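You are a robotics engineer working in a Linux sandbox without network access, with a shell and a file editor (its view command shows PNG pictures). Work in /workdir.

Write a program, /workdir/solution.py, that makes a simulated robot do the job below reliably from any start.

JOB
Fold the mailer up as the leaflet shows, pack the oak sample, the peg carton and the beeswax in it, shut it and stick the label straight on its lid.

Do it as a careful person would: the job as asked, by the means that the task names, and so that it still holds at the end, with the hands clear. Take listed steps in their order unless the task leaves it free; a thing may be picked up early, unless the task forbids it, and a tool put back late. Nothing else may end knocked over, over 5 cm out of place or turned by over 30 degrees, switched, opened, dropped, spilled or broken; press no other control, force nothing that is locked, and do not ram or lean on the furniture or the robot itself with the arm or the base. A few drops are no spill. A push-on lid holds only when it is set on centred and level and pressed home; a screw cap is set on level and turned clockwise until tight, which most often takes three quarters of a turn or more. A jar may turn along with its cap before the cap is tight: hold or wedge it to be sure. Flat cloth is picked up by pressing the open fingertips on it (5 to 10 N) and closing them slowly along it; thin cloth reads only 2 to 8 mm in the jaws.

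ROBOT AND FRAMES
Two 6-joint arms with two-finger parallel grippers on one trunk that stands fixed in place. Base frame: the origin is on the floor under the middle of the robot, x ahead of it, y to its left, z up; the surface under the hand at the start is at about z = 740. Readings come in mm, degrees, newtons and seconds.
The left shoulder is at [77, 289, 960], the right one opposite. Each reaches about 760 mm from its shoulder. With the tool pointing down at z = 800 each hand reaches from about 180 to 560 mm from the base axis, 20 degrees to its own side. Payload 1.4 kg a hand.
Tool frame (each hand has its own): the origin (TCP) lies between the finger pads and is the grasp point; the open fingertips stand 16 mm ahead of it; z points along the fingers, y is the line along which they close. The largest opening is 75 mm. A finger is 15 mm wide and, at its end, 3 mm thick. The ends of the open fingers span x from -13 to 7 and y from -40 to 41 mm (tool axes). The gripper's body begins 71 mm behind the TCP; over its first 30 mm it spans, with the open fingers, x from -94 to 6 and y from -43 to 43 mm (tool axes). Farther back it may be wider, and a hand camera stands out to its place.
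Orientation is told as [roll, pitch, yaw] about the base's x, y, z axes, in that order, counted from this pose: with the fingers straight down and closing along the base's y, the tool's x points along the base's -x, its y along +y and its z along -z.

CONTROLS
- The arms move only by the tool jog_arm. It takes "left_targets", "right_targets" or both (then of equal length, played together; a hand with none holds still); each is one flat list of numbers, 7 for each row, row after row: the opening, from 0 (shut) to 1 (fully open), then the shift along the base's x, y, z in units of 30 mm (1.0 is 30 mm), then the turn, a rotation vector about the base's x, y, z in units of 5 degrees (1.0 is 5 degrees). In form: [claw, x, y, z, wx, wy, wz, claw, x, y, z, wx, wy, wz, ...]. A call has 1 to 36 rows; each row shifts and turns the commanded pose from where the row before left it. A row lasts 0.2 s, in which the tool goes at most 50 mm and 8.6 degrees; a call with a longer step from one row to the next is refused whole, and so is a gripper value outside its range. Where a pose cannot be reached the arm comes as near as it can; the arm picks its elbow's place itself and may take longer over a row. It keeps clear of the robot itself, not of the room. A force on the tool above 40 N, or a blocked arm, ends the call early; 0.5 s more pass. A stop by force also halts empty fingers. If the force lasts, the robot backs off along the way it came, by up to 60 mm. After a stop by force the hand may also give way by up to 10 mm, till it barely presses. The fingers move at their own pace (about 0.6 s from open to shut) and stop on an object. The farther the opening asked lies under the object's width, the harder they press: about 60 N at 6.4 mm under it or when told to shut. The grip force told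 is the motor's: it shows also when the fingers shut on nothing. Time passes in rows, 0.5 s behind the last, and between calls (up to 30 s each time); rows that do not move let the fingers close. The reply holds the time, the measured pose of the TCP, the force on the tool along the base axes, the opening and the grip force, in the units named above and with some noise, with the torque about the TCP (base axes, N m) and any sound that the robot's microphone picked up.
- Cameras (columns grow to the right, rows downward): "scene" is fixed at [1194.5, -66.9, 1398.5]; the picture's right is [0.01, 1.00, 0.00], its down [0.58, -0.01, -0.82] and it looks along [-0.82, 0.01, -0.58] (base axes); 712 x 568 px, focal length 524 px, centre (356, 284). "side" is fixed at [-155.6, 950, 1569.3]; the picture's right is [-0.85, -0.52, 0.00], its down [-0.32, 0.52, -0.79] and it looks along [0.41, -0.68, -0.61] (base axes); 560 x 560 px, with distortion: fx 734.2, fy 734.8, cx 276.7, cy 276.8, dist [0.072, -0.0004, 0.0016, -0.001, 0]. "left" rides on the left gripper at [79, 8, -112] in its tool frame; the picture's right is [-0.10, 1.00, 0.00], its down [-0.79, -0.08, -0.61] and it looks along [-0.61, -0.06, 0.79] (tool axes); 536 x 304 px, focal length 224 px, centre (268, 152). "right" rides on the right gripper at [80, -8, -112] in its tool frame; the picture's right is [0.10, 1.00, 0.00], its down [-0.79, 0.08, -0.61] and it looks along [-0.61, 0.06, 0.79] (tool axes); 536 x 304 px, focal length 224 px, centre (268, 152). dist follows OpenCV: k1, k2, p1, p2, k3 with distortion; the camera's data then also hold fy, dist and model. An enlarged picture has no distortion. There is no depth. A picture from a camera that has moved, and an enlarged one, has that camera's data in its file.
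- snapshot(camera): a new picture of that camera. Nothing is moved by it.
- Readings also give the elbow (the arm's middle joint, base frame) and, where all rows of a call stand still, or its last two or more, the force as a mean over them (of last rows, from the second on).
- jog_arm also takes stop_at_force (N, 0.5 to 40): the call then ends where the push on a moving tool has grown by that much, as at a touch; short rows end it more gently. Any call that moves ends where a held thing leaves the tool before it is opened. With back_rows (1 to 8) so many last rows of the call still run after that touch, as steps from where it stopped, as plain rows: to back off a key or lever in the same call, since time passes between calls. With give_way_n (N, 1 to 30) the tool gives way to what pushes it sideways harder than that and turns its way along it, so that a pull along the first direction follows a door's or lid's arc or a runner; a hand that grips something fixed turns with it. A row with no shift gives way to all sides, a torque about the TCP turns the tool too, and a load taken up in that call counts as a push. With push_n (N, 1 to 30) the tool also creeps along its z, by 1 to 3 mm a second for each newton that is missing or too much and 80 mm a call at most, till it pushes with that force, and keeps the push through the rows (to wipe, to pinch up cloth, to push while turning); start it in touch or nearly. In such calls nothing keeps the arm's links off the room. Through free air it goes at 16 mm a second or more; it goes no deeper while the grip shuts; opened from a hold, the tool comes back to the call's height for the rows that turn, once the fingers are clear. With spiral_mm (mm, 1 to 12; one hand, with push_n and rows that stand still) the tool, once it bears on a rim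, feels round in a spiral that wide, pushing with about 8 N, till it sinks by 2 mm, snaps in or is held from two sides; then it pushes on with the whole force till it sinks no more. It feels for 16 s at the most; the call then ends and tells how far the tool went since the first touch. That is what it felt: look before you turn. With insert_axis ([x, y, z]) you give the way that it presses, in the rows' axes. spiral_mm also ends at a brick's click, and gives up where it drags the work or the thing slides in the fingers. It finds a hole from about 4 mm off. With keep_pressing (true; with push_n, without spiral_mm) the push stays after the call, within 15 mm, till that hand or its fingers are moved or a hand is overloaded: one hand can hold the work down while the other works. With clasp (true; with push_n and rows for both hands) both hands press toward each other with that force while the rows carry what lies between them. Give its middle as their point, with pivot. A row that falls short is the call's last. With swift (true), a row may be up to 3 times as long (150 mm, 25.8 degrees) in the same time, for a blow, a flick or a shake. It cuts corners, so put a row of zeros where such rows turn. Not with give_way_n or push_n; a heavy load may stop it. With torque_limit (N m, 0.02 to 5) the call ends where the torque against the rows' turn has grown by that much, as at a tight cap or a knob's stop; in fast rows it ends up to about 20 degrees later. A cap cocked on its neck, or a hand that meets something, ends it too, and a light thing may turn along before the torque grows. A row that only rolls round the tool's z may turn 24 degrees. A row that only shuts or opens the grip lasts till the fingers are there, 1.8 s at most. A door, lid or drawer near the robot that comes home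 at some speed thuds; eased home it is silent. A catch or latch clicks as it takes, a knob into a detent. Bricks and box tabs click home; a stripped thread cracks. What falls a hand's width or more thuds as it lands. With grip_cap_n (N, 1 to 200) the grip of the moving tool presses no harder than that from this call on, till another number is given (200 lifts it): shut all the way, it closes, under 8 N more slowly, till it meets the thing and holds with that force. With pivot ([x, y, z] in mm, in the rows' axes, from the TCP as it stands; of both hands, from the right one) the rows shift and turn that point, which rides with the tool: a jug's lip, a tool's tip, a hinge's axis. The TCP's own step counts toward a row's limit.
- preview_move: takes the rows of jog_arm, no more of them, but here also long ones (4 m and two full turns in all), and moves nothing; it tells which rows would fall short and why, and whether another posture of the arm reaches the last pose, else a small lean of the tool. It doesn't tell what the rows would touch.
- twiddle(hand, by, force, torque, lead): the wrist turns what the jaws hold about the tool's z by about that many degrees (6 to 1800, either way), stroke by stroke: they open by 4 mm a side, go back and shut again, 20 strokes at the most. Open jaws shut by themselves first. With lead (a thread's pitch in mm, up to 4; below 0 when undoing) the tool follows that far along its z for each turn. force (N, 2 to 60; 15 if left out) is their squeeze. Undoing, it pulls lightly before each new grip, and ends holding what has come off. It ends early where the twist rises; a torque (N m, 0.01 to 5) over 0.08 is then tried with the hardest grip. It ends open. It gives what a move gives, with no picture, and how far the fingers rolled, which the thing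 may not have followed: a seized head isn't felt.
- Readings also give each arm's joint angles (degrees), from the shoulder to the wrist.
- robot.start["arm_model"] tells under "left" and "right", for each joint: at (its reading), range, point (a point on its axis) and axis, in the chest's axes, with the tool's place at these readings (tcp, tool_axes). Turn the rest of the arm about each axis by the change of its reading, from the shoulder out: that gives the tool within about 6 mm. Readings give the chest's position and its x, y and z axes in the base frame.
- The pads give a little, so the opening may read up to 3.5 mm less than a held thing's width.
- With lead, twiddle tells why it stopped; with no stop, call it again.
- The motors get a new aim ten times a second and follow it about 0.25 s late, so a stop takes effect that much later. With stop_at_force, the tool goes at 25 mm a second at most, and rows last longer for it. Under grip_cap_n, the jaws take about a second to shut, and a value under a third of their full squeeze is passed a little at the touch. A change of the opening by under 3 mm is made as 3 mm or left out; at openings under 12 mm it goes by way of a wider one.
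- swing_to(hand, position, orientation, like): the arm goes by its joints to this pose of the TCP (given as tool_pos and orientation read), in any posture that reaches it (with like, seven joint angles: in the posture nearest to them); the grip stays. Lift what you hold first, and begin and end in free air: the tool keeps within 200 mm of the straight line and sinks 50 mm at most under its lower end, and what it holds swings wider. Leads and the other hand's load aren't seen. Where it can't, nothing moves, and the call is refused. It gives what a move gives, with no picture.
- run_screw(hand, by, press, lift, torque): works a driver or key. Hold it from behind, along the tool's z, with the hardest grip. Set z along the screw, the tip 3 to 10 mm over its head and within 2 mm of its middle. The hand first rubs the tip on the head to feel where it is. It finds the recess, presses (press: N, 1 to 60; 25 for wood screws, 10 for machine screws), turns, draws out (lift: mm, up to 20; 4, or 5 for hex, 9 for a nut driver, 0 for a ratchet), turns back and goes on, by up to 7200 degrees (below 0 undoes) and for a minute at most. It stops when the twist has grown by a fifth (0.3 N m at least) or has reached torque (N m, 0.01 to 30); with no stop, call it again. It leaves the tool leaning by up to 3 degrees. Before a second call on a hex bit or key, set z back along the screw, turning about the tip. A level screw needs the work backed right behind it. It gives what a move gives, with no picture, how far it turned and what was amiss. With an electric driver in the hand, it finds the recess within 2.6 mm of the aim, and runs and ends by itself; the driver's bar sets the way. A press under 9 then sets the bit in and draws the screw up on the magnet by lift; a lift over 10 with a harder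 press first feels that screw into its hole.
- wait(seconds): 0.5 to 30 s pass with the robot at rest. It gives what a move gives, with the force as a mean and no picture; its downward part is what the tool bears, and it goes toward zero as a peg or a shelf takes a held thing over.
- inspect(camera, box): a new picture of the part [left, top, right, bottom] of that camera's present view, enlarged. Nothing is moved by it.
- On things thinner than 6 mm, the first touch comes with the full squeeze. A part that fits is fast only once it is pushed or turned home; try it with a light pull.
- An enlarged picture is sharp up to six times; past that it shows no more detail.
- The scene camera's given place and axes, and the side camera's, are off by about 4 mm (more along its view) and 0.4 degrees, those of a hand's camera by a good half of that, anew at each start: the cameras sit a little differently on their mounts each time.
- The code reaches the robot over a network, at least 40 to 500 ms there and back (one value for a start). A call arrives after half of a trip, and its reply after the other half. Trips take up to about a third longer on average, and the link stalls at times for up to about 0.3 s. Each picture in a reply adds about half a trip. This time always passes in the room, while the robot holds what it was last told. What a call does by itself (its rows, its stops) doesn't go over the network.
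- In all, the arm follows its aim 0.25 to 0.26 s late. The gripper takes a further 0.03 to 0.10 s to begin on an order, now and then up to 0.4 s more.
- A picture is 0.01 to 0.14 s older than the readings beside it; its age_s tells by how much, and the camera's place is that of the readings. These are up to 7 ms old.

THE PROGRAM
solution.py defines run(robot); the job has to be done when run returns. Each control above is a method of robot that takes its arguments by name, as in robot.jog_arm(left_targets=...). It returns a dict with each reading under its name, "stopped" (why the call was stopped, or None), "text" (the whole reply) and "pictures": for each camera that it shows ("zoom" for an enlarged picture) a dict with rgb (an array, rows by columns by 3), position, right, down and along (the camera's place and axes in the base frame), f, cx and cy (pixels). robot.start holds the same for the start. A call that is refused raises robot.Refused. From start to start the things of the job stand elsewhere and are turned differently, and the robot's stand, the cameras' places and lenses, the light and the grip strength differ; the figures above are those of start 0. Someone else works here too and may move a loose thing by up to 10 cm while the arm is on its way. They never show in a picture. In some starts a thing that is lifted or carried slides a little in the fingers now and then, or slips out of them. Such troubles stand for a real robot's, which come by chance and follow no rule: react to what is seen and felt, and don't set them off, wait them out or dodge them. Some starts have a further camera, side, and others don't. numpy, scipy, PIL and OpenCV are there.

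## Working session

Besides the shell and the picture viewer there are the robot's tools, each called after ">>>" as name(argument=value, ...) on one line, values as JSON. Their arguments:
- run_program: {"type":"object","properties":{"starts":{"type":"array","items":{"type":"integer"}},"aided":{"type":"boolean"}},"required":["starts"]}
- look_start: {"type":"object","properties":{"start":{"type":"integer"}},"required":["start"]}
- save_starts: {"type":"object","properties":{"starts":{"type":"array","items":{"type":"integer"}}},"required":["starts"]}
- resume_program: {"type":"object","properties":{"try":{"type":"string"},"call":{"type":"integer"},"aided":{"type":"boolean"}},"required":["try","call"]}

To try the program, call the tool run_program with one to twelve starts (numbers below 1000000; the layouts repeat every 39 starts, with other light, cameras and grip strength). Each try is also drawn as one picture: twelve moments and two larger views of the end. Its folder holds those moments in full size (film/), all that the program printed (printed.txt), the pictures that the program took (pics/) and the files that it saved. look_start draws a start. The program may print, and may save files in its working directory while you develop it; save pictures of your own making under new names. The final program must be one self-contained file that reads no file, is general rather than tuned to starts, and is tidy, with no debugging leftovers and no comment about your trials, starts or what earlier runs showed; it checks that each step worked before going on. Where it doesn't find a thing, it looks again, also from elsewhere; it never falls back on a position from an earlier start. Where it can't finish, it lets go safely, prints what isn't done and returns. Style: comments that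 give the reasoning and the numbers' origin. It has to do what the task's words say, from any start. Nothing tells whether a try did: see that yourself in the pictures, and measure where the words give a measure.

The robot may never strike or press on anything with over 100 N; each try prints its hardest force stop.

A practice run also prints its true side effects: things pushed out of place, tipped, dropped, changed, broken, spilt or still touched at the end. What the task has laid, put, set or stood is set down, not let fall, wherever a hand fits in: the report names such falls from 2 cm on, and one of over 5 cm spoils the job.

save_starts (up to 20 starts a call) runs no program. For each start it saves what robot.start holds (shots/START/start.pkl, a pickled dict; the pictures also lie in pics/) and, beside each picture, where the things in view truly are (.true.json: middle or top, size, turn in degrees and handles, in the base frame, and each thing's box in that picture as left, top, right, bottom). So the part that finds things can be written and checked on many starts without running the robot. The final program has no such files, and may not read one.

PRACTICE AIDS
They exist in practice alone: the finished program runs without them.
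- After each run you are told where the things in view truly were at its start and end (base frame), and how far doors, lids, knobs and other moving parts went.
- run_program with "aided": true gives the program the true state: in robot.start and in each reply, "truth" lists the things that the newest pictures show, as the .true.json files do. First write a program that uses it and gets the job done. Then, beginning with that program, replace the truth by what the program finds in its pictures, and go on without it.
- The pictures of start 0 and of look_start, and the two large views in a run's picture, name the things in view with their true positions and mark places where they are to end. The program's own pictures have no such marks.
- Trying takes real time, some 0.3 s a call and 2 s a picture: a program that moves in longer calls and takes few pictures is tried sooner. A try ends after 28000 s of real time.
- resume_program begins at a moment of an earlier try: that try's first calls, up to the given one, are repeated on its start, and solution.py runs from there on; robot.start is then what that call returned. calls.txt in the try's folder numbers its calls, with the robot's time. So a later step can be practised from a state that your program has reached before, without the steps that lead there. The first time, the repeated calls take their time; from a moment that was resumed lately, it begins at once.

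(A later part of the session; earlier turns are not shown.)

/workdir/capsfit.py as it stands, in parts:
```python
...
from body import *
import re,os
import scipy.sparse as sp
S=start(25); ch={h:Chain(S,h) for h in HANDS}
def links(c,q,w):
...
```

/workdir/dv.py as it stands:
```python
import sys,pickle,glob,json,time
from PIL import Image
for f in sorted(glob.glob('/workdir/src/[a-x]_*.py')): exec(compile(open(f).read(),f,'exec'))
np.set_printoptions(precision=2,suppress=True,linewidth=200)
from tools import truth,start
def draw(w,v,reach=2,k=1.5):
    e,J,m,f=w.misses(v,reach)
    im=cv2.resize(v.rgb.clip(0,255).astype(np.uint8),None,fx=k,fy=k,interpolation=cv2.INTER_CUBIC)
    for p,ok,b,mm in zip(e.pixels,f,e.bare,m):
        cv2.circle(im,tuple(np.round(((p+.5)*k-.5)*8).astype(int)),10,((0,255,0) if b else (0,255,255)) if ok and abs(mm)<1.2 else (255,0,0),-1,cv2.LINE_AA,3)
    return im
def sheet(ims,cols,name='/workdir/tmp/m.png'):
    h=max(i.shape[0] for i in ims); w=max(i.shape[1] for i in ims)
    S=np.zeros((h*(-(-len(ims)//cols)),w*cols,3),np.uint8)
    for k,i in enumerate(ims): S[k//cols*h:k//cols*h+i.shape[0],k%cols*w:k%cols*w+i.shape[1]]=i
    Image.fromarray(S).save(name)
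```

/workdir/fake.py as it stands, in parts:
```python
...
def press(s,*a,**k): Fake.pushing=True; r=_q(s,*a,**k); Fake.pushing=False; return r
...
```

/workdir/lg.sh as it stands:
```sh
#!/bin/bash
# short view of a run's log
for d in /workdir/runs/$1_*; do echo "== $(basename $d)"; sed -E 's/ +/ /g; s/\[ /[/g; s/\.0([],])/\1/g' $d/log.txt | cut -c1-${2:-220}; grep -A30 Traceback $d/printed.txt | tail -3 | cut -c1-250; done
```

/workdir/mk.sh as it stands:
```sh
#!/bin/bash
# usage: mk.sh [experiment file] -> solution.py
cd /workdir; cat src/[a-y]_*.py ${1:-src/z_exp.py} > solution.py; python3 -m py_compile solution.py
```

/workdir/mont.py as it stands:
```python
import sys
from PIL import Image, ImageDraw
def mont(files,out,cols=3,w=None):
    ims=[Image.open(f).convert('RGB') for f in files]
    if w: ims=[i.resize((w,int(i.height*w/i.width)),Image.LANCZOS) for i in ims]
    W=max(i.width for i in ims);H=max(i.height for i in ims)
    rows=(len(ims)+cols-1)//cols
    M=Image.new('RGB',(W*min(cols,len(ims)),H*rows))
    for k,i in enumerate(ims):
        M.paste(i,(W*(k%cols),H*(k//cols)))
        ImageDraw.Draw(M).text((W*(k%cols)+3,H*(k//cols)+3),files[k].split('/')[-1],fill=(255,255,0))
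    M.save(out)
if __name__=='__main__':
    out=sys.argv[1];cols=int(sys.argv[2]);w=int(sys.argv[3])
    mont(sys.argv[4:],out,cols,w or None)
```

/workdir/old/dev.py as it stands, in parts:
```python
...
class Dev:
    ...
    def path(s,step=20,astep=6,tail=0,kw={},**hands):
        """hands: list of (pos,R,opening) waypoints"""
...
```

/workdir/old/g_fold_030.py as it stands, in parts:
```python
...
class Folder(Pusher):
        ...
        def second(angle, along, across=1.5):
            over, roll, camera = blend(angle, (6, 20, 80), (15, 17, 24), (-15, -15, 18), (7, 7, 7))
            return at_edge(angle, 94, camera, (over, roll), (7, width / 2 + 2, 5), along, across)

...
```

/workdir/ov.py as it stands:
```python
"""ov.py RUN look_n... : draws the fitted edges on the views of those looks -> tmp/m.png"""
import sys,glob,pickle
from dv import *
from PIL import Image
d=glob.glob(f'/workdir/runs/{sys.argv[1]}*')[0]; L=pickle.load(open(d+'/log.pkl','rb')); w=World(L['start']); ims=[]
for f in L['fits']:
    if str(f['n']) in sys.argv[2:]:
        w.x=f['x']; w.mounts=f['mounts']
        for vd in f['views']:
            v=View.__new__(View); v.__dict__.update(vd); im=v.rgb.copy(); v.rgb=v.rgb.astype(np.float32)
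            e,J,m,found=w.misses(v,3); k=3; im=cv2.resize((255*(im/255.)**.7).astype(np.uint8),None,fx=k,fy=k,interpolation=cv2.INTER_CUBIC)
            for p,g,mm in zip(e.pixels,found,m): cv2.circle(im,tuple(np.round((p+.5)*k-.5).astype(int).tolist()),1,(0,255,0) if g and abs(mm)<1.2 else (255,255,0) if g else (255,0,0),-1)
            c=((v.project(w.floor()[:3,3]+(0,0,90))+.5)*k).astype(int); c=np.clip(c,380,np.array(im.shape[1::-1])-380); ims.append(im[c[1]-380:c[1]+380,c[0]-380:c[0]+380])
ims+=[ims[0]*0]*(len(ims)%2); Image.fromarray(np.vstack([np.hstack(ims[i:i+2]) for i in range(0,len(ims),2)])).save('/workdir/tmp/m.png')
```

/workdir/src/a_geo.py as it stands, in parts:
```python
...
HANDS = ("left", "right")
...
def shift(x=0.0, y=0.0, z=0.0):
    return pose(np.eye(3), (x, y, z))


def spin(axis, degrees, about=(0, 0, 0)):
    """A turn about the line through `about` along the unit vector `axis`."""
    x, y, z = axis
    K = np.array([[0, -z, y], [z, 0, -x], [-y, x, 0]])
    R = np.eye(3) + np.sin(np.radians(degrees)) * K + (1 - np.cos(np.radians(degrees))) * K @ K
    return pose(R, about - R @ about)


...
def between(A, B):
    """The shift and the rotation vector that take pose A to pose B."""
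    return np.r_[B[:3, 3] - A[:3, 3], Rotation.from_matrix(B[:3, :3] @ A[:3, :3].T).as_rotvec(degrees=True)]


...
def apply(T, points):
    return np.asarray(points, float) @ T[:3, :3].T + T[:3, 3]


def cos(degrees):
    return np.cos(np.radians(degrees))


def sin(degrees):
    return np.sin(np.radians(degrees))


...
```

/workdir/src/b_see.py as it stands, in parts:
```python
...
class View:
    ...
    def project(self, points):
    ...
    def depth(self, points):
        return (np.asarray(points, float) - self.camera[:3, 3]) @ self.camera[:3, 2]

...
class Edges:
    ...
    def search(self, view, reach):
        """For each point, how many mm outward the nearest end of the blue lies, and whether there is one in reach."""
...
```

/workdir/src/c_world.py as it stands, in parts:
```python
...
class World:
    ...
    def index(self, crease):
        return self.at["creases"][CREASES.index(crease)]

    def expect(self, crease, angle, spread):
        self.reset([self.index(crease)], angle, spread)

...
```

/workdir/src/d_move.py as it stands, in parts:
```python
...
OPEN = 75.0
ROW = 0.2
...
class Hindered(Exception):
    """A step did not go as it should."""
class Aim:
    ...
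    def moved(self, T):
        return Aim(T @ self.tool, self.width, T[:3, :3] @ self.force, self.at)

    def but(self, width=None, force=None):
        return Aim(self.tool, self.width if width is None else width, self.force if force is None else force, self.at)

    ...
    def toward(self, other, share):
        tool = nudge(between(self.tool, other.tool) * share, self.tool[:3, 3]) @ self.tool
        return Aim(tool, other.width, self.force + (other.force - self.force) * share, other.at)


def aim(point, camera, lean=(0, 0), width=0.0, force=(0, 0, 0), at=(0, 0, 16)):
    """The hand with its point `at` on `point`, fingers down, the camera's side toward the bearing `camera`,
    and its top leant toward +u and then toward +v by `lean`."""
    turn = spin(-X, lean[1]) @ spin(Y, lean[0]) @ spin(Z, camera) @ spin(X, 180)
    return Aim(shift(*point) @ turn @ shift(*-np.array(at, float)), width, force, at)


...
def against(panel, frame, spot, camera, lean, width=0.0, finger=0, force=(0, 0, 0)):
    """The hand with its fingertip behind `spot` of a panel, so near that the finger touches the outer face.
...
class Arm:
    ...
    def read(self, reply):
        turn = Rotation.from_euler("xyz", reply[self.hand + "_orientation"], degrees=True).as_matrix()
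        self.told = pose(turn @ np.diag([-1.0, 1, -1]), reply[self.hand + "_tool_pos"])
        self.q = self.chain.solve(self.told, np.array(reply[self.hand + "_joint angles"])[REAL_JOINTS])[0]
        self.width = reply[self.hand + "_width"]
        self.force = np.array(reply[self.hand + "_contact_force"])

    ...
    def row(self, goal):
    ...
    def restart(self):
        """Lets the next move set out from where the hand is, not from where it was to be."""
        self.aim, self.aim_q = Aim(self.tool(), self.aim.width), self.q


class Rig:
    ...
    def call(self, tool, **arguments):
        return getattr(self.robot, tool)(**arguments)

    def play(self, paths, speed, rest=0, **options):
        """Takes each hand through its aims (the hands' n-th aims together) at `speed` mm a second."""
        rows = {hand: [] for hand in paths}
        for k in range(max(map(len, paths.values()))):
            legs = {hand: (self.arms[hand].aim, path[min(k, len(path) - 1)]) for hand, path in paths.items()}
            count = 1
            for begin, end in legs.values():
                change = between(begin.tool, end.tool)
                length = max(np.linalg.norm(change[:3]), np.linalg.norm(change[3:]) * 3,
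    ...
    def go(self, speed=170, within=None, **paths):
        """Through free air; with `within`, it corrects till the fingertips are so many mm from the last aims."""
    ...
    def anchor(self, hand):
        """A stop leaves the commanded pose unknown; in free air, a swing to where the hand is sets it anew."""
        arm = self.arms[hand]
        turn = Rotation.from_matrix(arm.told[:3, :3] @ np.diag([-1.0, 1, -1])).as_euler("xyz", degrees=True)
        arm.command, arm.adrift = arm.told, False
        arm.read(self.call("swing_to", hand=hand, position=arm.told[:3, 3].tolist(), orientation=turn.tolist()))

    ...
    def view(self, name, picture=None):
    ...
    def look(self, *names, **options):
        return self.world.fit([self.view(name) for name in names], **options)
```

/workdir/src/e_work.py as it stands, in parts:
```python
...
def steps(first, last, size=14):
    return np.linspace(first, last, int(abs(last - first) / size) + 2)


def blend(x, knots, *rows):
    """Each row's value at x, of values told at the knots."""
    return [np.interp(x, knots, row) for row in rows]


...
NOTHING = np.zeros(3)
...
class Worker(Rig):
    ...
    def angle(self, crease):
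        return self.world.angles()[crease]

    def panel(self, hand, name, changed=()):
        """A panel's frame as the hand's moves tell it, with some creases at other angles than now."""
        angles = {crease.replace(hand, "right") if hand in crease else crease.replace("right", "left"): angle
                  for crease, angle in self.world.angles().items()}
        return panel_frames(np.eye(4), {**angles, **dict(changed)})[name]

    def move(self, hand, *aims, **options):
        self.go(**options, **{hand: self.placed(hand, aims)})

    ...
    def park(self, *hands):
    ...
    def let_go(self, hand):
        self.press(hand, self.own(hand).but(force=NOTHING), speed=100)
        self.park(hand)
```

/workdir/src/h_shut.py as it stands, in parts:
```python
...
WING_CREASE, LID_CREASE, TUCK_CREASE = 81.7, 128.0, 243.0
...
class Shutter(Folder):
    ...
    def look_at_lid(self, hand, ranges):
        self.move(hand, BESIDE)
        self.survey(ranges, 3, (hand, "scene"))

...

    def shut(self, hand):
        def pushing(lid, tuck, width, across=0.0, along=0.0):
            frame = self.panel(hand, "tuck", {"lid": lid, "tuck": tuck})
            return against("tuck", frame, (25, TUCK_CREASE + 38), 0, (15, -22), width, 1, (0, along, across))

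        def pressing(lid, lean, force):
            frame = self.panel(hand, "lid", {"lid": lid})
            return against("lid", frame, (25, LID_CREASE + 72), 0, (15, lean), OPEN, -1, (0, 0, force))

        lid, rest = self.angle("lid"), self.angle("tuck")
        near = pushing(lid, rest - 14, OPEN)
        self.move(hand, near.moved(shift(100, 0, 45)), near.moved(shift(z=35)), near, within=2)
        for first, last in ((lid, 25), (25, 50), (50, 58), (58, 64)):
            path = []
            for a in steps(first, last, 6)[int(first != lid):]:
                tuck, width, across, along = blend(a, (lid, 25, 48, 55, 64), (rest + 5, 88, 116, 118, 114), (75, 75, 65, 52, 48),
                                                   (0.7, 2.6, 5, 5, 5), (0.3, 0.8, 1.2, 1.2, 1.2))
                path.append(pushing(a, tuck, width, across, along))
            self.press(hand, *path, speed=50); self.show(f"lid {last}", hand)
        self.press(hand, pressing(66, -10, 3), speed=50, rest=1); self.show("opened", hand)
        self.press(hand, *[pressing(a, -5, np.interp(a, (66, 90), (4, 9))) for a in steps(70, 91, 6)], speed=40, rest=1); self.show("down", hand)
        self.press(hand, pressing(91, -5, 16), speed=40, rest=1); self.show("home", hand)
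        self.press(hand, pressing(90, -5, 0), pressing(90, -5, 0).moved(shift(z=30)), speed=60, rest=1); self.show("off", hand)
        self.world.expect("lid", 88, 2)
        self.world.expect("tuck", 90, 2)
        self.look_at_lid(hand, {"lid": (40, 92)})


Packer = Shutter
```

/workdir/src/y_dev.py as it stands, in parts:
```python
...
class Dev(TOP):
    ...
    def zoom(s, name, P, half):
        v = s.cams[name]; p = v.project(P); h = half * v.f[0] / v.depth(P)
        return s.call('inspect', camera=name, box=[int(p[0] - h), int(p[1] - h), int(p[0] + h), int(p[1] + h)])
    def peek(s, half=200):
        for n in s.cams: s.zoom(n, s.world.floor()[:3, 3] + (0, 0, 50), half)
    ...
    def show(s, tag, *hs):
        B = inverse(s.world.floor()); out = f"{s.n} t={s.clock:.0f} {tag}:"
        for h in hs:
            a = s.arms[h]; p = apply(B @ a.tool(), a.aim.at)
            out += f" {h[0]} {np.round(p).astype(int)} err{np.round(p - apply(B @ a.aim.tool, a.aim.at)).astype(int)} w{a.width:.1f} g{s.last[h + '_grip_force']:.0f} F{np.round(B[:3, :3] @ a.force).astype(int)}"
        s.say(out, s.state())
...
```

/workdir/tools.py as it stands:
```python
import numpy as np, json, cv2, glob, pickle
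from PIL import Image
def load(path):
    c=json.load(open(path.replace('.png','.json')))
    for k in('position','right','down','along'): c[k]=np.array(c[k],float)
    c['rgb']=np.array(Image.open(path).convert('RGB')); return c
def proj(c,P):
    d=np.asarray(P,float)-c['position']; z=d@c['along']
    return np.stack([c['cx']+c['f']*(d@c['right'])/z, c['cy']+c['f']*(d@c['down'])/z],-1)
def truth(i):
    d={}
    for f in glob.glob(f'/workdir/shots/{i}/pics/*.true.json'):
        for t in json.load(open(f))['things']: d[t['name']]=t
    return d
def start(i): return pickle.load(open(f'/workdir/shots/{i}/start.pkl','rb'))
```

>>> resume_program(try="047_start37", call=416, aided=true)

```text
start 37: the program ran to its end; ended at 757 s after 84 calls; force stops 0; side effects: care box lid is still touched; care box flap is still touched; picture: runs/049_start37/film.png
truly, at the start (base frame, mm): mailer middle [343.0, -45.0, 741.0], turned -116.0 degrees; oak sample middle [519.0, 358.0, 748.0], turned 151.0 degrees; mailer inside top [346.0, -47.0, 743.0], turned -116.0 degrees; peg carton middle [386.0, 349.0, 748.0], turned -138.0 degrees; beeswax middle [224.0, 333.0, 748.0], turned -176.0 degrees; label middle [269.0, -366.0, 815.0], turned -113.0 degrees; mailer front wall middle [258.0, -5.0, 741.0], turned to 0.0 degrees (shut 90.0, open 0.0); mailer left front ear middle [310.0, 99.0, 741.0], turned to -0.0 degrees (shut 90.0, open 0.0); mailer left inner wall middle [430.0, 138.0, 741.0], turned to 0.0 degrees (shut 90.0, open 0.0); mailer right front ear middle [209.0, -110.0, 741.0], turned to -0.0 degrees (shut 90.0, open 0.0); mailer left wall top middle [414.0, 104.0, 741.0], turned to 0.0 degrees (shut 90.0, open 0.0); mailer right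 outer wall middle [287.0, -161.0, 741.0], turned to -0.0 degrees (shut 90.0, open 0.0); mailer left outer wall middle [398.0, 70.0, 741.0], turned to -0.0 degrees (shut 90.0, open 0.0); mailer right wall top middle [271.0, -195.0, 741.0], turned to 0.0 degrees (shut 90.0, open 0.0); mailer back wall middle [427.0, -86.0, 741.0], turned to -0.0 degrees (shut 90.0, open 0.0); mailer right back ear middle [375.0, -190.0, 741.0], turned to 0.0 degrees (shut 90.0, open 0.0)
truly, at the end (base frame, mm): mailer middle [393.0, 8.0, 742.0], turned -89.0 degrees; oak sample middle [519.0, 358.0, 748.0], turned 151.0 degrees; mailer inside top [397.0, 8.0, 743.0], turned -89.0 degrees; peg carton middle [386.0, 349.0, 748.0], turned -138.0 degrees; beeswax middle [224.0, 333.0, 748.0], turned -176.0 degrees; label middle [269.0, -366.0, 815.0], turned -113.0 degrees; mailer right wall top middle [394.0, -82.0, 811.0], turned to 92.9 degrees (shut 90.0, open 0.0); mailer tuck flap middle [390.0, 8.0, 884.0], turned to 136.0 degrees (shut 90.0, open 0.0); mailer right lid wing middle [403.0, -73.0, 851.0], turned to 92.7 degrees (shut 90.0, open 0.0); mailer lid middle [425.0, 9.0, 863.0], turned to 24.9 degrees (shut 90.0, open 0.0); mailer left lid wing middle [400.0, 89.0, 851.0], turned to 93.5 degrees (shut 90.0, open 0.0); mailer right front ear middle [362.0, -83.0, 775.0], turned to 89.5 degrees (shut 90.0, open 0.0); mailer right outer wall middle [395.0, -85.0, 777.0], turned to 89.6 degrees (shut 90.0, open 0.0); mailer right inner wall middle [394.0, -78.0, 777.0], turned to 86.5 degrees (shut 90.0, open 0.0); mailer right back ear middle [426.0, -81.0, 775.0], turned to 89.5 degrees (shut 90.0, open 0.0); mailer left wall top middle [391.0, 98.0, 811.0], turned to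 86.5 degrees (shut 90.0, open 0.0)
truly, parts that move: mailer front wall turns from 90 (shut) to 0 (open) degrees: 0 at the start, 0 to 89.5 on the way, 89.5 at the end; mailer left front ear turns from 90 (shut) to 0 (open) degrees: -0 at the start, -0 to 90.1 on the way, 89.8 at the end; mailer left inner wall turns from 90 (shut) to 0 (open) degrees: 0 at the start, 0 to 93 on the way, 92.9 at the end; mailer right front ear turns from 90 (shut) to 0 (open) degrees: -0 at the start, -0 to 90.1 on the way, 89.5 at the end; mailer left wall top turns from 90 (shut) to 0 (open) degrees: 0 at the start, 0 to 86.5 on the way, 86.5 at the end; mailer right outer wall turns from 90 (shut) to 0 (open) degrees: -0 at the start, -0 to 90.4 on the way, 89.6 at the end; mailer left outer wall turns from 90 (shut) to 0 (open) degrees: -0 at the start, -0 to 90.4 on the way, 89.6 at the end; mailer right wall top turns from 90 (shut) to 0 (open) degrees: 0 at the start, 0 to 93.7 on the way, 92.9 at the end
Traceback (most recent call last):
  File "solution.py", line 1447, in run
    step(); d.checkpoint(name)
    ~~~~^^
  File "solution.py", line 1493, in <lambda>
    ('shut', lambda: (d.shut('left'), d.let_go('right'), d.peek())),
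                      ~~~~~~^^^^^^^^
  File "solution.py", line 1356, in shut
    self.press(hand, *path, speed=50); self.show(f"lid {last}", hand)
    ~~~~~~~~~~^^^^^^^^^^^^^^^^^^^^^^^
  File "solution.py", line 819, in press
    return self.play({hand: self.placed(hand, aims)}, speed, rest, **options)
           ~~~~~~~~~^^^^^^^^^^^^^^^^^^^^^^^^^^^^^^^^^^^^^^^^^^^^^^^^^^^^^^^^^
  File "solution.py", line 732, in play
    raise Hindered(reply["stopped"] or "a pose was out of reach")
<run_path>.Hindered: stopped in row 2 (left hand): the held thing left the tool; the commanded pose is now the measured one
```

```bash
cd /workdir && cat > bx.sh <<'E'
#!/bin/bash
# log view for the stages after the box is folded: hides the wall creases
./lg.sh $1 400 | sed -E 's/ (lfe|rfe|lbe|rbe|lwt|rwt|low|row|liw|riw|fw|bw|fr|ba|ro|rt|ri|lo|lt)=(8[4-9]|9[0-9]|10[0-9])//g; s/ li=(8[4-9]|9[0-9]) \|/ |/' | cut -c1-${2:-200}
E
chmod +x bx.sh; ./bx.sh 049
```

```text
== 049_start37
resumed /workdir/ckpt/37_free_609.0.pkl 609.0
420 t=617 steady: l [-95 -24 70] err[-2 -6 -3] w0.0 g40 F[-4 2 21] M=393,7,741,-90,0
422 t=626 raised: r [9 7 239] err[-1 -4 -1] w0.0 g37 F[-2 5 1] M=393,7,741,-90,0 li=18
 look 426 268/647 [392.2 9.1 -89.4] li=7 | M=393,7,741,-90,0 li=4
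== raise done at call 427 t=634
430 t=639 pinched: r [123 54 139] err[-1 0 1] w2.1 g56 F[-1 1 0] M=393,7,741,-90,0
431 t=645 twisted: r [74 23 142] err[3 2 2] w2.1 g56 F[6 -2 2] M=393,7,742,-90,0 rlw=105
 look 437 320/663 [392.6 8.9 -89.2] rw=53 | M=393,7,741,-90,0 rlw=53
440 t=660 120: r [67 40 134] err[1 -4 -5] w43.5 g1 F[4 -1 -1] M=393,7,741,-90,0 rlw=116
441 t=662 170: r [53 55 129] err[8 -2 -9] w13.0 g1 F[2 -6 1] M=393,7,741,-90,0 rlw=164 li=-2
442 t=664 flat: r [52 58 130] err[8 -3 -9] w6.5 g56 F[3 -6 0] M=393,7,742,-90,0 rlw=172 li=-2
443 t=666 let: r [97 44 134] err[0 0 -5] w50.2 g0 F[-1 0 -2] M=393,7,741,-90,0 rlw=93 li=-4
 look 447 299/640 [392.3 8.7 -89.4] li=-2 rw=96 | M=393,7,741,-90,0 li=-4 rlw=93
== rwing done at call 450 t=671
 look 454 217/520 [393.2 7.1 -90.2] li=-2 rw=96 | M=393,6,741,-90,0 rlw=93 li=-4
457 t=685 steady: r [93 -25 69] err[0 -7 -4] w0.0 g43 F[3 0 21] M=393,6,741,-90,0 rlw=93 li=-4
460 t=690 pinched: l [-123 64 137] err[0 -1 -1] w2.1 g56 F[-1 -5 0] M=393,6,741,-90,0 rlw=93
461 t=695 twisted: l [-72 23 140] err[-1 -1 0] w2.1 g56 F[-5 -4 0] M=393,6,741,-90,0 llw=104 rlw=93 li=-3
 look 467 291/617 [393.1 8.1 -89.6] li=-2 rw=96 li=90 lw=53 | M=393,7,741,-90,0 rlw=93 li=-4 llw=52
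470 t=711 120: l [-64 44 136] err[1 -3 -4] w43.0 g0 F[-2 -4 0] M=393,7,741,-90,0 llw=116 rlw=93 li=-3
471 t=713 170: l [-52 60 132] err[-6 0 -6] w13.2 g1 F[-3 -4 1] M=393,7,741,-90,0 llw=162 li=-4 rlw=93
472 t=715 flat: l [-51 63 133] err[-6 -1 -6] w6.6 g24 F[-3 -6 0] M=393,7,742,-90,0 llw=172 li=-4 rlw=93
473 t=718 let: l [-97 49 139] err[0 1 0] w49.6 g0 F[2 -5 -1] M=393,7,741,-90,0 llw=94 rlw=93 li=-3
 look 477 285/581 [393.1 8.4 -89.4] rw=96 li=90 lw=94 | M=393,7,741,-90,0 rlw=93 li=-3 llw=94
== lwing done at call 478 t=722
482 t=729 pinched: l [-37 61 226] err[1 -5 -2] w2.1 g56 F[0 1 0] M=394,7,741,-90,0 tf=15 rlw=93 llw=94 li=-2
483 t=732 creased: l [-37 102 172] err[1 1 6] w2.1 g56 F[-2 -1 4] M=394,7,741,-90,0 tf=112 llw=94 li=-38 rlw=93
484 t=735 back: l [-38 67 213] err[0 2 0] w2.1 g56 F[-3 -4 0] M=394,7,742,-90,0 tf=56 rlw=93 llw=94 li=-12
 look 489 298/598 [393.8 8.7 -90. ] li=-5 tu=58 rw=96 li=90 lw=95 | M=394,7,741,-90,0 rlw=93 li=-6 llw=94
== tuck done at call 492 t=742
497 t=751 lid 25: l [-26 -24 165] err[-1 -3 0] w75.0 g0 F[4 5 3] M=394,7,741,-90,0 rlw=93 tf=81 li=28 llw=94
498 t=754 lid 50: l [-25 -20 119] err[0 19 8] w61.0 g0 F[3 1 4] M=394,7,741,-90,0 tf=128 rlw=93 li=28 llw=94
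499 t=755 lid 58: l [-23 -14 113] err[2 30 16] w51.1 g5 F[-1 0 5] M=394,7,741,-90,0 tf=130 li=25 rlw=93 llw=94
 500 ['stopped in row 2 (left hand): the held thing left the tool; the commanded pose is now the measured one', ('stopped in row 2 (left hand)', 'the held thing left the tool; the commanded pose is no
    raise Hindered(reply["stopped"] or "a pose was out of reach")
<run_path>.Hindered: stopped in row 2 (left hand): the held thing left the tool; the commanded pose is now the measured one
```

```bash
cd /workdir && python3 - <<'E'
s=open('/workdir/src/h_shut.py').read()
a=s.index("    def shut(self")
s=s[:a]+'''    def shut(self, hand):
        lid, rest = self.angle("lid"), self.angle("tuck")

        def force(lid, tuck):
            """What the front fingertip must put on the flap to turn both creases (some 170 and 190 N mm)."""
            across = np.clip(3.5 * (tuck - rest), 0, 190) / 38
            along = (170 - across * (115 * cos(tuck) + 38)) / (115 * sin(tuck))
            return self.panel(hand, "tuck", {"lid": lid, "tuck": tuck})[:3, :3] @ (0, along, across)

        def pushing(lid, tuck, lean, width):
            frame = self.panel(hand, "tuck", {"lid": lid, "tuck": tuck})
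            return against("tuck", frame, (20, TUCK_CREASE + 38), 0, (22, -lean), width, 1).but(force=force(lid, tuck))

        def astride(lid, tuck):
            """The fingertips on both sides of the ridge: their distance sets the flap's angle."""
            frames = [self.panel(hand, name, {"lid": lid, "tuck": tuck}) for name in ("tuck", "lid")]
            front, rear = apply(frames[0], (25, TUCK_CREASE + 38, 1)), apply(frames[1], (25, TUCK_CREASE - 30, 1))
            span = rear - front
            return aim((front + rear) / 2, 0, (22, -np.degrees(np.arctan2(span[2], span[1]))), np.linalg.norm(span),
                       0.7 * force(lid, tuck) + 0.6 * frames[1][:3, 2], (7, 0, 16.3))

        def pressing(lid, lean, force, width=OPEN):
            frame = self.panel(hand, "lid", {"lid": lid})
            return aim(apply(frame, (25, TUCK_CREASE - 30, 1)), 0, (22, -lean), width, force * frame[:3, 2], (7, -width / 2, 16.3))

        near = pushing(lid, rest - 14, 22, OPEN).but(force=NOTHING)
        self.move(hand, near.moved(shift(100, 0, 45)), near.moved(shift(z=35)), near, within=2)
        self.press(hand, *[pushing(a, *blend(a, (lid, 20, 42), (rest + 5, 80, 97), (22, 18, 12), (75, 75, 50))) for a in steps(lid, 42, 6)], speed=50)
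        self.show("lid 42", hand)
        self.press(hand, *[astride(np.interp(a, (100, 117), (45, 50)), a) for a in steps(100, 117, 4)], speed=40, rest=1); self.show("folded", hand)
        self.press(hand, *[astride(a, 117) for a in steps(50, 66, 4)], speed=40, rest=1); self.show("in", hand)
        self.press(hand, pressing(66, 45, 3, 40), pressing(67, 25, 3, 60), pressing(68, 6, 3), speed=60, rest=1); self.show("opened", hand)
        self.press(hand, *[pressing(a, 6, np.interp(a, (66, 90), (3, 7))) for a in steps(70, 91, 6)], speed=40, rest=1); self.show("down", hand)
        self.press(hand, pressing(91, 6, 14), speed=40, rest=1); self.show("home", hand)
        self.press(hand, pressing(90, 6, 0), pressing(90, 6, 0).moved(shift(z=30)), speed=60, rest=1); self.show("off", hand)
        self.world.expect("lid", 88, 2)
        self.world.expect("tuck", 90, 2)
        self.look_at_lid(hand, {"lid": (40, 92)})


Packer = Shutter
'''
open('/workdir/src/h_shut.py','w').write(s)
s=open('/workdir/src/d_move.py').read()
a=s.index("    def play("); b=s.index("    def go(")
s=s[:a]+'''    def play(self, paths, speed, rest=0, carrying=False, **options):
        """Takes each hand through its aims (the hands' n-th aims together) at `speed` mm a second."""
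        marks, last = [], {hand: self.arms[hand].aim for hand in paths}
        for k in range(max(map(len, paths.values()))):
            ends, count = {hand: path[min(k, len(path) - 1)] for hand, path in paths.items()}, 1
            for hand, end in ends.items():
                change = between(last[hand].tool, end.tool)
                length = max(np.linalg.norm(change[:3]), np.linalg.norm(change[3:]) * 3,
                             np.linalg.norm(end.force - last[hand].force) * 2)
                count = max(count, length / (speed * ROW), np.linalg.norm(change[3:]) / 7.5)
            count = int(np.ceil(count - 0.05))
            marks += [{hand: last[hand].toward(end, (i + 1) / count) for hand, end in ends.items()} for i in range(count)]
            last = ends
        marks += [last] * rest
        while marks:
            rows, ends = {hand: [] for hand in marks[0]}, [0]
            while len(ends) <= len(marks) and ends[-1] < 30:
                for hand, mark in marks[len(ends) - 1].items():
                    rows[hand] += self.arms[hand].row(mark)
                ends.append(max(map(len, rows.values())))
                for made in rows.values():
                    made += [[made[-1][0]] + [0] * 6] * (ends[-1] - len(made))
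            reply = self.call("jog_arm", **options, **{
                hand + "_targets": [float(x) for row in made for x in row] for hand, made in rows.items()})
            for arm in self.arms.values():
                arm.read(reply)
            done, stop = len(ends) - 1, reply["stopped"] or "out of reach" in reply["text"] and "a pose was out of reach"
            if stop:
                holding = {hand: arm.aim for hand, arm in self.arms.items() if hand not in rows and arm.aim.force.any()}
                for hand in HANDS if reply["stopped"] else rows:
                    self.arms[hand].command, self.arms[hand].adrift = self.arms[hand].told, True
                    self.arms[hand].restart()
                # Card that slips from the jaws, where it was only being bent, is no reason to give up.
                if carrying or "left the tool" not in stop:
                    raise Hindered(stop)
                done = min(np.searchsorted(ends, int(re.search(r"row (\\d+)", stop)[1])), len(marks) - 1)
                marks = [{**mark, **holding} for mark in marks]
            marks = marks[done:]
        return reply

'''+s[b:]
open('/workdir/src/d_move.py','w').write(s)
s=open('/workdir/src/a_geo.py').read()
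s="import re\n\n"+s
open('/workdir/src/a_geo.py','w').write(s)
E
./mk.sh && FROM=free V=37 python3 fake.py 37
```

```text
start 37 cpu 4.4 73 t=141 off: l [-25 -26 101] 
```

>>> resume_program(try="049_start37", call=492, aided=true)

```text
start 37: the program ran to its end; ended at 774 s after 16 calls; force stops 0; side effects: none; picture: runs/050_start37/film.png
truly, at the start (base frame, mm): mailer middle [343.0, -45.0, 741.0], turned -116.0 degrees; oak sample middle [519.0, 358.0, 748.0], turned 151.0 degrees; mailer inside top [346.0, -47.0, 743.0], turned -116.0 degrees; peg carton middle [386.0, 349.0, 748.0], turned -138.0 degrees; beeswax middle [224.0, 333.0, 748.0], turned -176.0 degrees; label middle [269.0, -366.0, 815.0], turned -113.0 degrees; mailer front wall middle [258.0, -5.0, 741.0], turned to 0.0 degrees (shut 90.0, open 0.0); mailer left front ear middle [310.0, 99.0, 741.0], turned to -0.0 degrees (shut 90.0, open 0.0); mailer left inner wall middle [430.0, 138.0, 741.0], turned to 0.0 degrees (shut 90.0, open 0.0); mailer right front ear middle [209.0, -110.0, 741.0], turned to -0.0 degrees (shut 90.0, open 0.0); mailer left wall top middle [414.0, 104.0, 741.0], turned to 0.0 degrees (shut 90.0, open 0.0); mailer right outer wall middle [287.0, -161.0, 741.0], turned to -0.0 degrees (shut 90.0, open 0.0); mailer left outer wall middle [398.0, 70.0, 741.0], turned to -0.0 degrees (shut 90.0, open 0.0); mailer right wall top middle [271.0, -195.0, 741.0], turned to 0.0 degrees (shut 90.0, open 0.0); mailer back wall middle [427.0, -86.0, 741.0], turned to -0.0 degrees (shut 90.0, open 0.0); mailer right back ear middle [375.0, -190.0, 741.0], turned to 0.0 degrees (shut 90.0, open 0.0)
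truly, at the end (base frame, mm): mailer middle [392.0, 9.0, 741.0], turned -88.0 degrees; oak sample middle [519.0, 358.0, 748.0], turned 151.0 degrees; mailer inside top [396.0, 9.0, 743.0], turned -88.0 degrees; peg carton middle [386.0, 349.0, 748.0], turned -138.0 degrees; beeswax middle [224.0, 333.0, 748.0], turned -176.0 degrees; label middle [269.0, -366.0, 815.0], turned -113.0 degrees; mailer right wall top middle [394.0, -81.0, 810.0], turned to 93.0 degrees (shut 90.0, open 0.0); mailer right outer wall middle [394.0, -85.0, 776.0], turned to 89.6 degrees (shut 90.0, open 0.0); mailer right inner wall middle [394.0, -78.0, 776.0], turned to 86.4 degrees (shut 90.0, open 0.0); mailer right lid wing middle [395.0, -72.0, 782.0], turned to 92.7 degrees (shut 90.0, open 0.0); mailer right back ear middle [426.0, -80.0, 774.0], turned to 89.5 degrees (shut 90.0, open 0.0); mailer left wall top middle [389.0, 99.0, 811.0], turned to 86.5 degrees (shut 90.0, open 0.0); label feeder middle [299.0, -379.0, 777.0], turned -113.0 degrees; mailer lid middle [392.0, 9.0, 808.0], turned to 91.4 degrees (shut 90.0, open 0.0); mailer left outer wall middle [389.0, 102.0, 776.0], turned to 89.6 degrees (shut 90.0, open 0.0); mailer left lid wing middle [391.0, 89.0, 783.0], turned to 93.5 degrees (shut 90.0, open 0.0)
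truly, parts that move: mailer front wall turns from 90 (shut) to 0 (open) degrees: 0 at the start, 0 to 90 on the way, 89.3 at the end; mailer left front ear turns from 90 (shut) to 0 (open) degrees: -0 at the start, -0 to 90.1 on the way, 89.5 at the end; mailer left inner wall turns from 90 (shut) to 0 (open) degrees: 0 at the start, 0 to 93 on the way, 92.9 at the end; mailer right front ear turns from 90 (shut) to 0 (open) degrees: -0 at the start, -0 to 90.3 on the way, 90.3 at the end; mailer left wall top turns from 90 (shut) to 0 (open) degrees: 0 at the start, 0 to 86.5 on the way, 86.5 at the end; mailer right outer wall turns from 90 (shut) to 0 (open) degrees: -0 at the start, -0 to 90.4 on the way, 89.6 at the end; mailer left outer wall turns from 90 (shut) to 0 (open) degrees: -0 at the start, -0 to 90.4 on the way, 89.6 at the end; mailer right wall top turns from 90 (shut) to 0 (open) degrees: 0 at the start, 0 to 93.8 on the way, 93 at the end
```

```bash
cd /workdir && ./bx.sh 050; cat runs/050_start37/calls.txt | tail -3 | cut -c1-200
```

```text
== 050_start37
resumed /workdir/ckpt/37_tuck_741.9.pkl 741.9
494 t=749 lid 42: l [-21 -41 135] err[-1 2 1] w50.1 g1 F[1 1 4] M=394,7,741,-90,0 rlw=93 tf=94 li=46 llw=94
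495 t=752 folded: l [-28 -29 113] err[-3 -10 -6] w36.8 g1 F[2 -1 5] M=395,7,741,-90,0 rlw=93 tf=100 li=59 llw=94
496 t=756 in: l [-27 -33 91] err[-2 -4 -3] w36.8 g1 F[0 -2 4] M=395,7,741,-90,0 rlw=93 tf=106 li=72 llw=94
497 t=759 opened: l [-26 -18 102] err[-1 -1 -3] w75.0 g0 F[-3 -2 0] M=392,8,741,-89,0 rlw=93 tf=104 li=67 llw=94
498 t=760 down: l [-31 -32 68] err[-6 -8 -4] w74.8 g0 F[0 0 9] M=392,8,741,-89,0 rlw=93 tf=88 li=91
499 t=762 home: l [-33 -32 67] err[-8 -8 -5] w75.0 g0 F[-2 0 16] M=392,8,741,-89,0 rlw=93 tf=88 li=91
500 t=764 off: l [-25 -23 101] err[0 1 -2] w74.8 g0 F[0 -1 -3] M=392,9,741,-89,0 rlw=93 li=91 tf=88
 look 503 298/635 [391.4 9.8 -88.6] li=89 tu=90 rw=96 li=90 lw=95 | M=392,9,741,-89,0 rlw=93 li=91 tf=88 llw=94
== shut done at call 508 t=774
506 772.7 s inspect
507 773.0 s inspect
508 774.2 s wait
```

```bash
cd /workdir
ls shots/4/pics; python3 mont.py tmp/m.png 3 520 $(for i in 1 2 3 6 7 9 10 12 13 14 15 16; do echo shots/$i/pics/*left.png; done)
```

```text
000_left.json
000_left.png
000_left.true.json
000_right.json
000_right.png
000_right.true.json
000_scene.json
000_scene.png
000_scene.true.json
000_side.json
000_side.png
000_side.true.json
```

View /workdir/tmp/m.png

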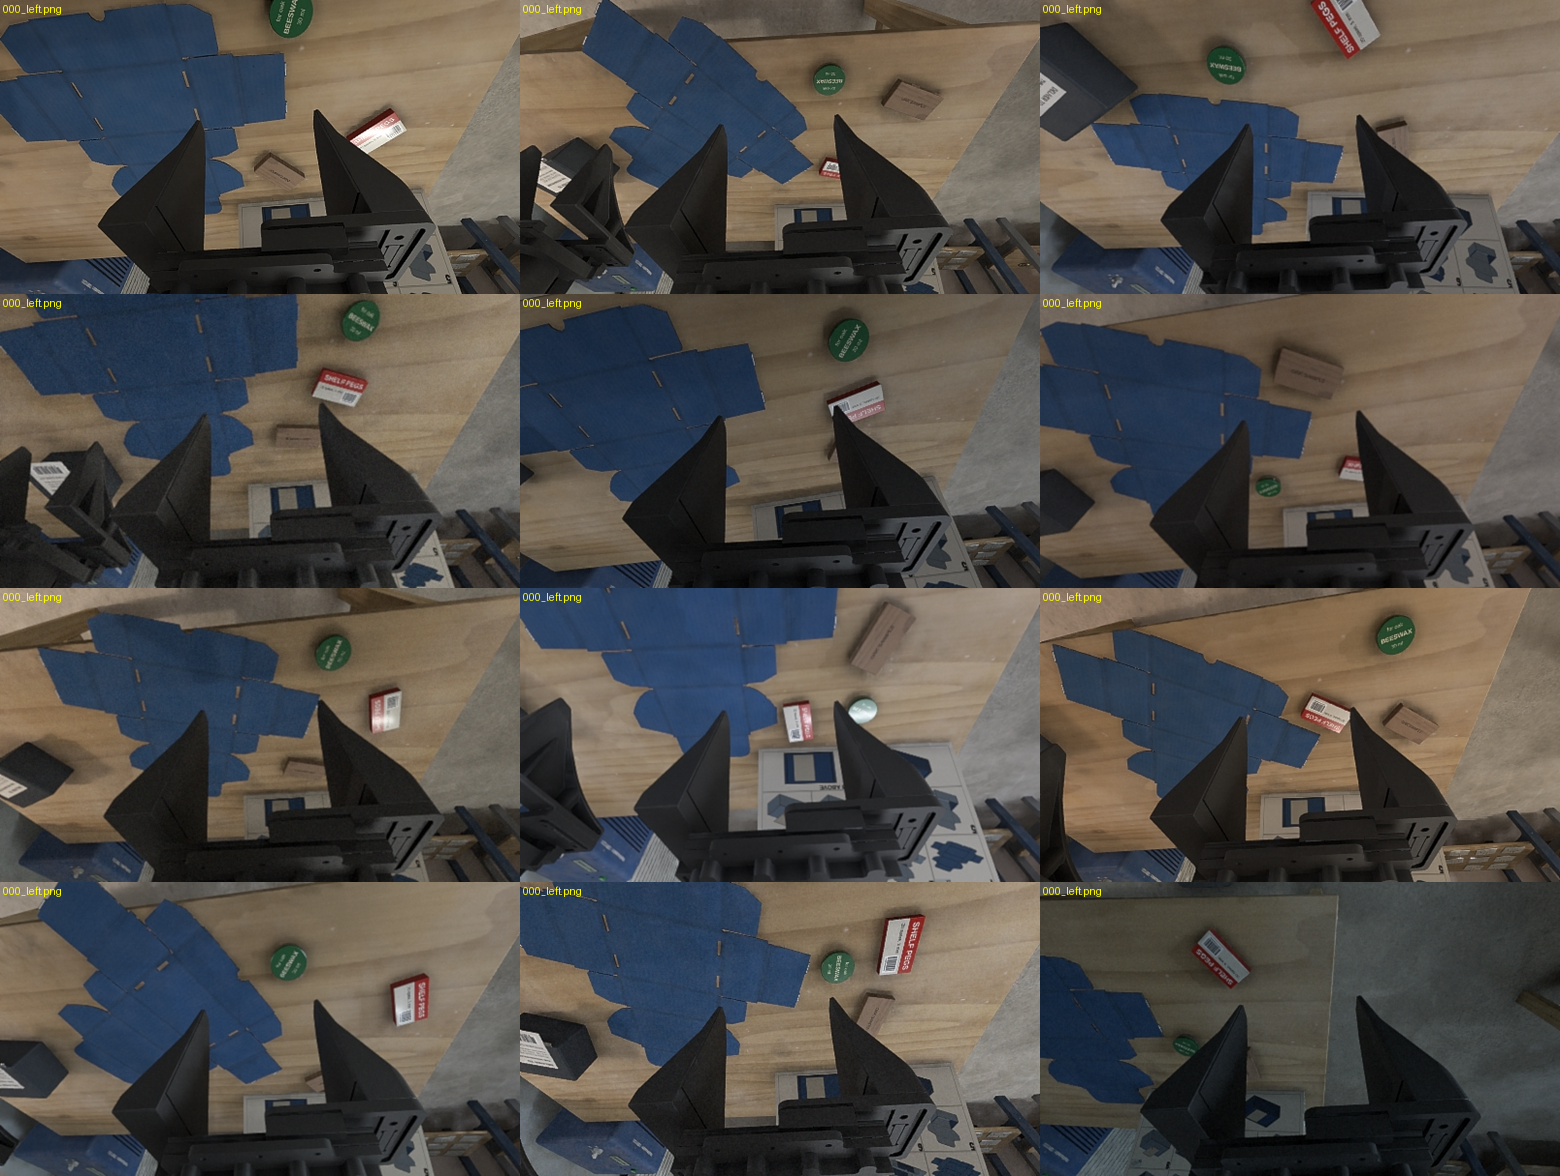

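```bash
cd /workdir && python3 - <<'E'
import cv2,numpy as np
H=cv2.getPerspectiveTransform(np.float32([(470,443),(598,278),(684,407),(562,577)]),np.float32([(-94.7,60.5),(94.7,60.5),(94.7,-60.5),(-94.7,-60.5)]))
print(cv2.perspectiveTransform(np.float32([[(531,385),(583,320),(655,428),(606,495)]]),H).round(1))
E
python3 - <<'E'
s=open('/workdir/src/z_exp.py').read()
s=s.replace("""d.let_go('right'), d.peek())),
            ]""","""d.let_go('right'), d.peek())),
            ('lab', lambda: lab(d)),
            ]
def label_frame(d):
    t = d.tr['label']; return shift(*t['centre']) @ spin(Z, t['yaw'])
def lab(d):
    L = label_frame(d); d.park('left'); d.anchor('right'); d.show('anchored', 'right')
    d.zoom('scene', L[:3, 3], 90); d.zoom('side', L[:3, 3], 90)
    for p, cam, lean in (((0, -10, 70), -70, (0, 0)), ((-90, -45, 20), 180, (-35, -10)), ((-80, -50, -25), -150, (-50, -10))):
        d.go(right=[aim(p, cam, lean, OPEN).moved(L)], within=3); d.show('at', 'right')
        v = d.view('right'); c = v.project(apply(L, (0, -25, 0))); h = 70 * v.f[0] / v.depth(L[:3, 3])
        d.call('inspect', camera='right', box=[int(max(c[0] - h, 0)), int(max(c[1] - h * .8, 0)), int(min(c[0] + h, 535)), int(min(c[1] + h * .8, 303))])
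    d.go(right=[aim((-120, -40, 60), 180, (-35, -10), OPEN).moved(L)])
""")
open('/workdir/src/z_exp.py','w').write(s)
E
./mk.sh && FROM=shut V=37 python3 fake.py 37
```

```text
[[[-17.9  50.5]
  [ 59.   49.3]
  [ 58.6 -51.1]
  [-17.6 -50.6]]]
Traceback (most recent call last):
  File "solution.py", line 1469, in run
    step(); d.checkpoint(name)
    ~~~~^^
  File "solution.py", line 1516, in <lambda>
    ('lab', lambda: lab(d)),
                    ~~~^^^
  File "solution.py", line 1521, in lab
    L = label_frame(d); d.park('left'); d.anchor('right'); d.show('anchored', 'right')
                                        ~~~~~~~~^^^^^^^^^
  File "solution.py", line 763, in anchor
    arm.read(self.call("swing_to", hand=hand, position=arm.told[:3, 3].tolist(), orientation=turn.tolist()))
             ~~~~~~~~~^^^^^^^^^^^^^^^^^^^^^^^^^^^^^^^^^^^^^^^^^^^^^^^^^^^^^^^^^^^^^^^^^^^^^^^^^^^^^^^^^^^^^
  File "solution.py", line 1432, in call
    r = super().call(tool, **a); s.n += 1; s.upd(r)
  File "solution.py", line 703, in call
    return getattr(self.robot, tool)(**arguments)
           ~~~~~~~^^^^^^^^^^^^^^^^^^
AttributeError: 'Fake' object has no attribute 'swing_to'

start 37 cpu 0.2 
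```

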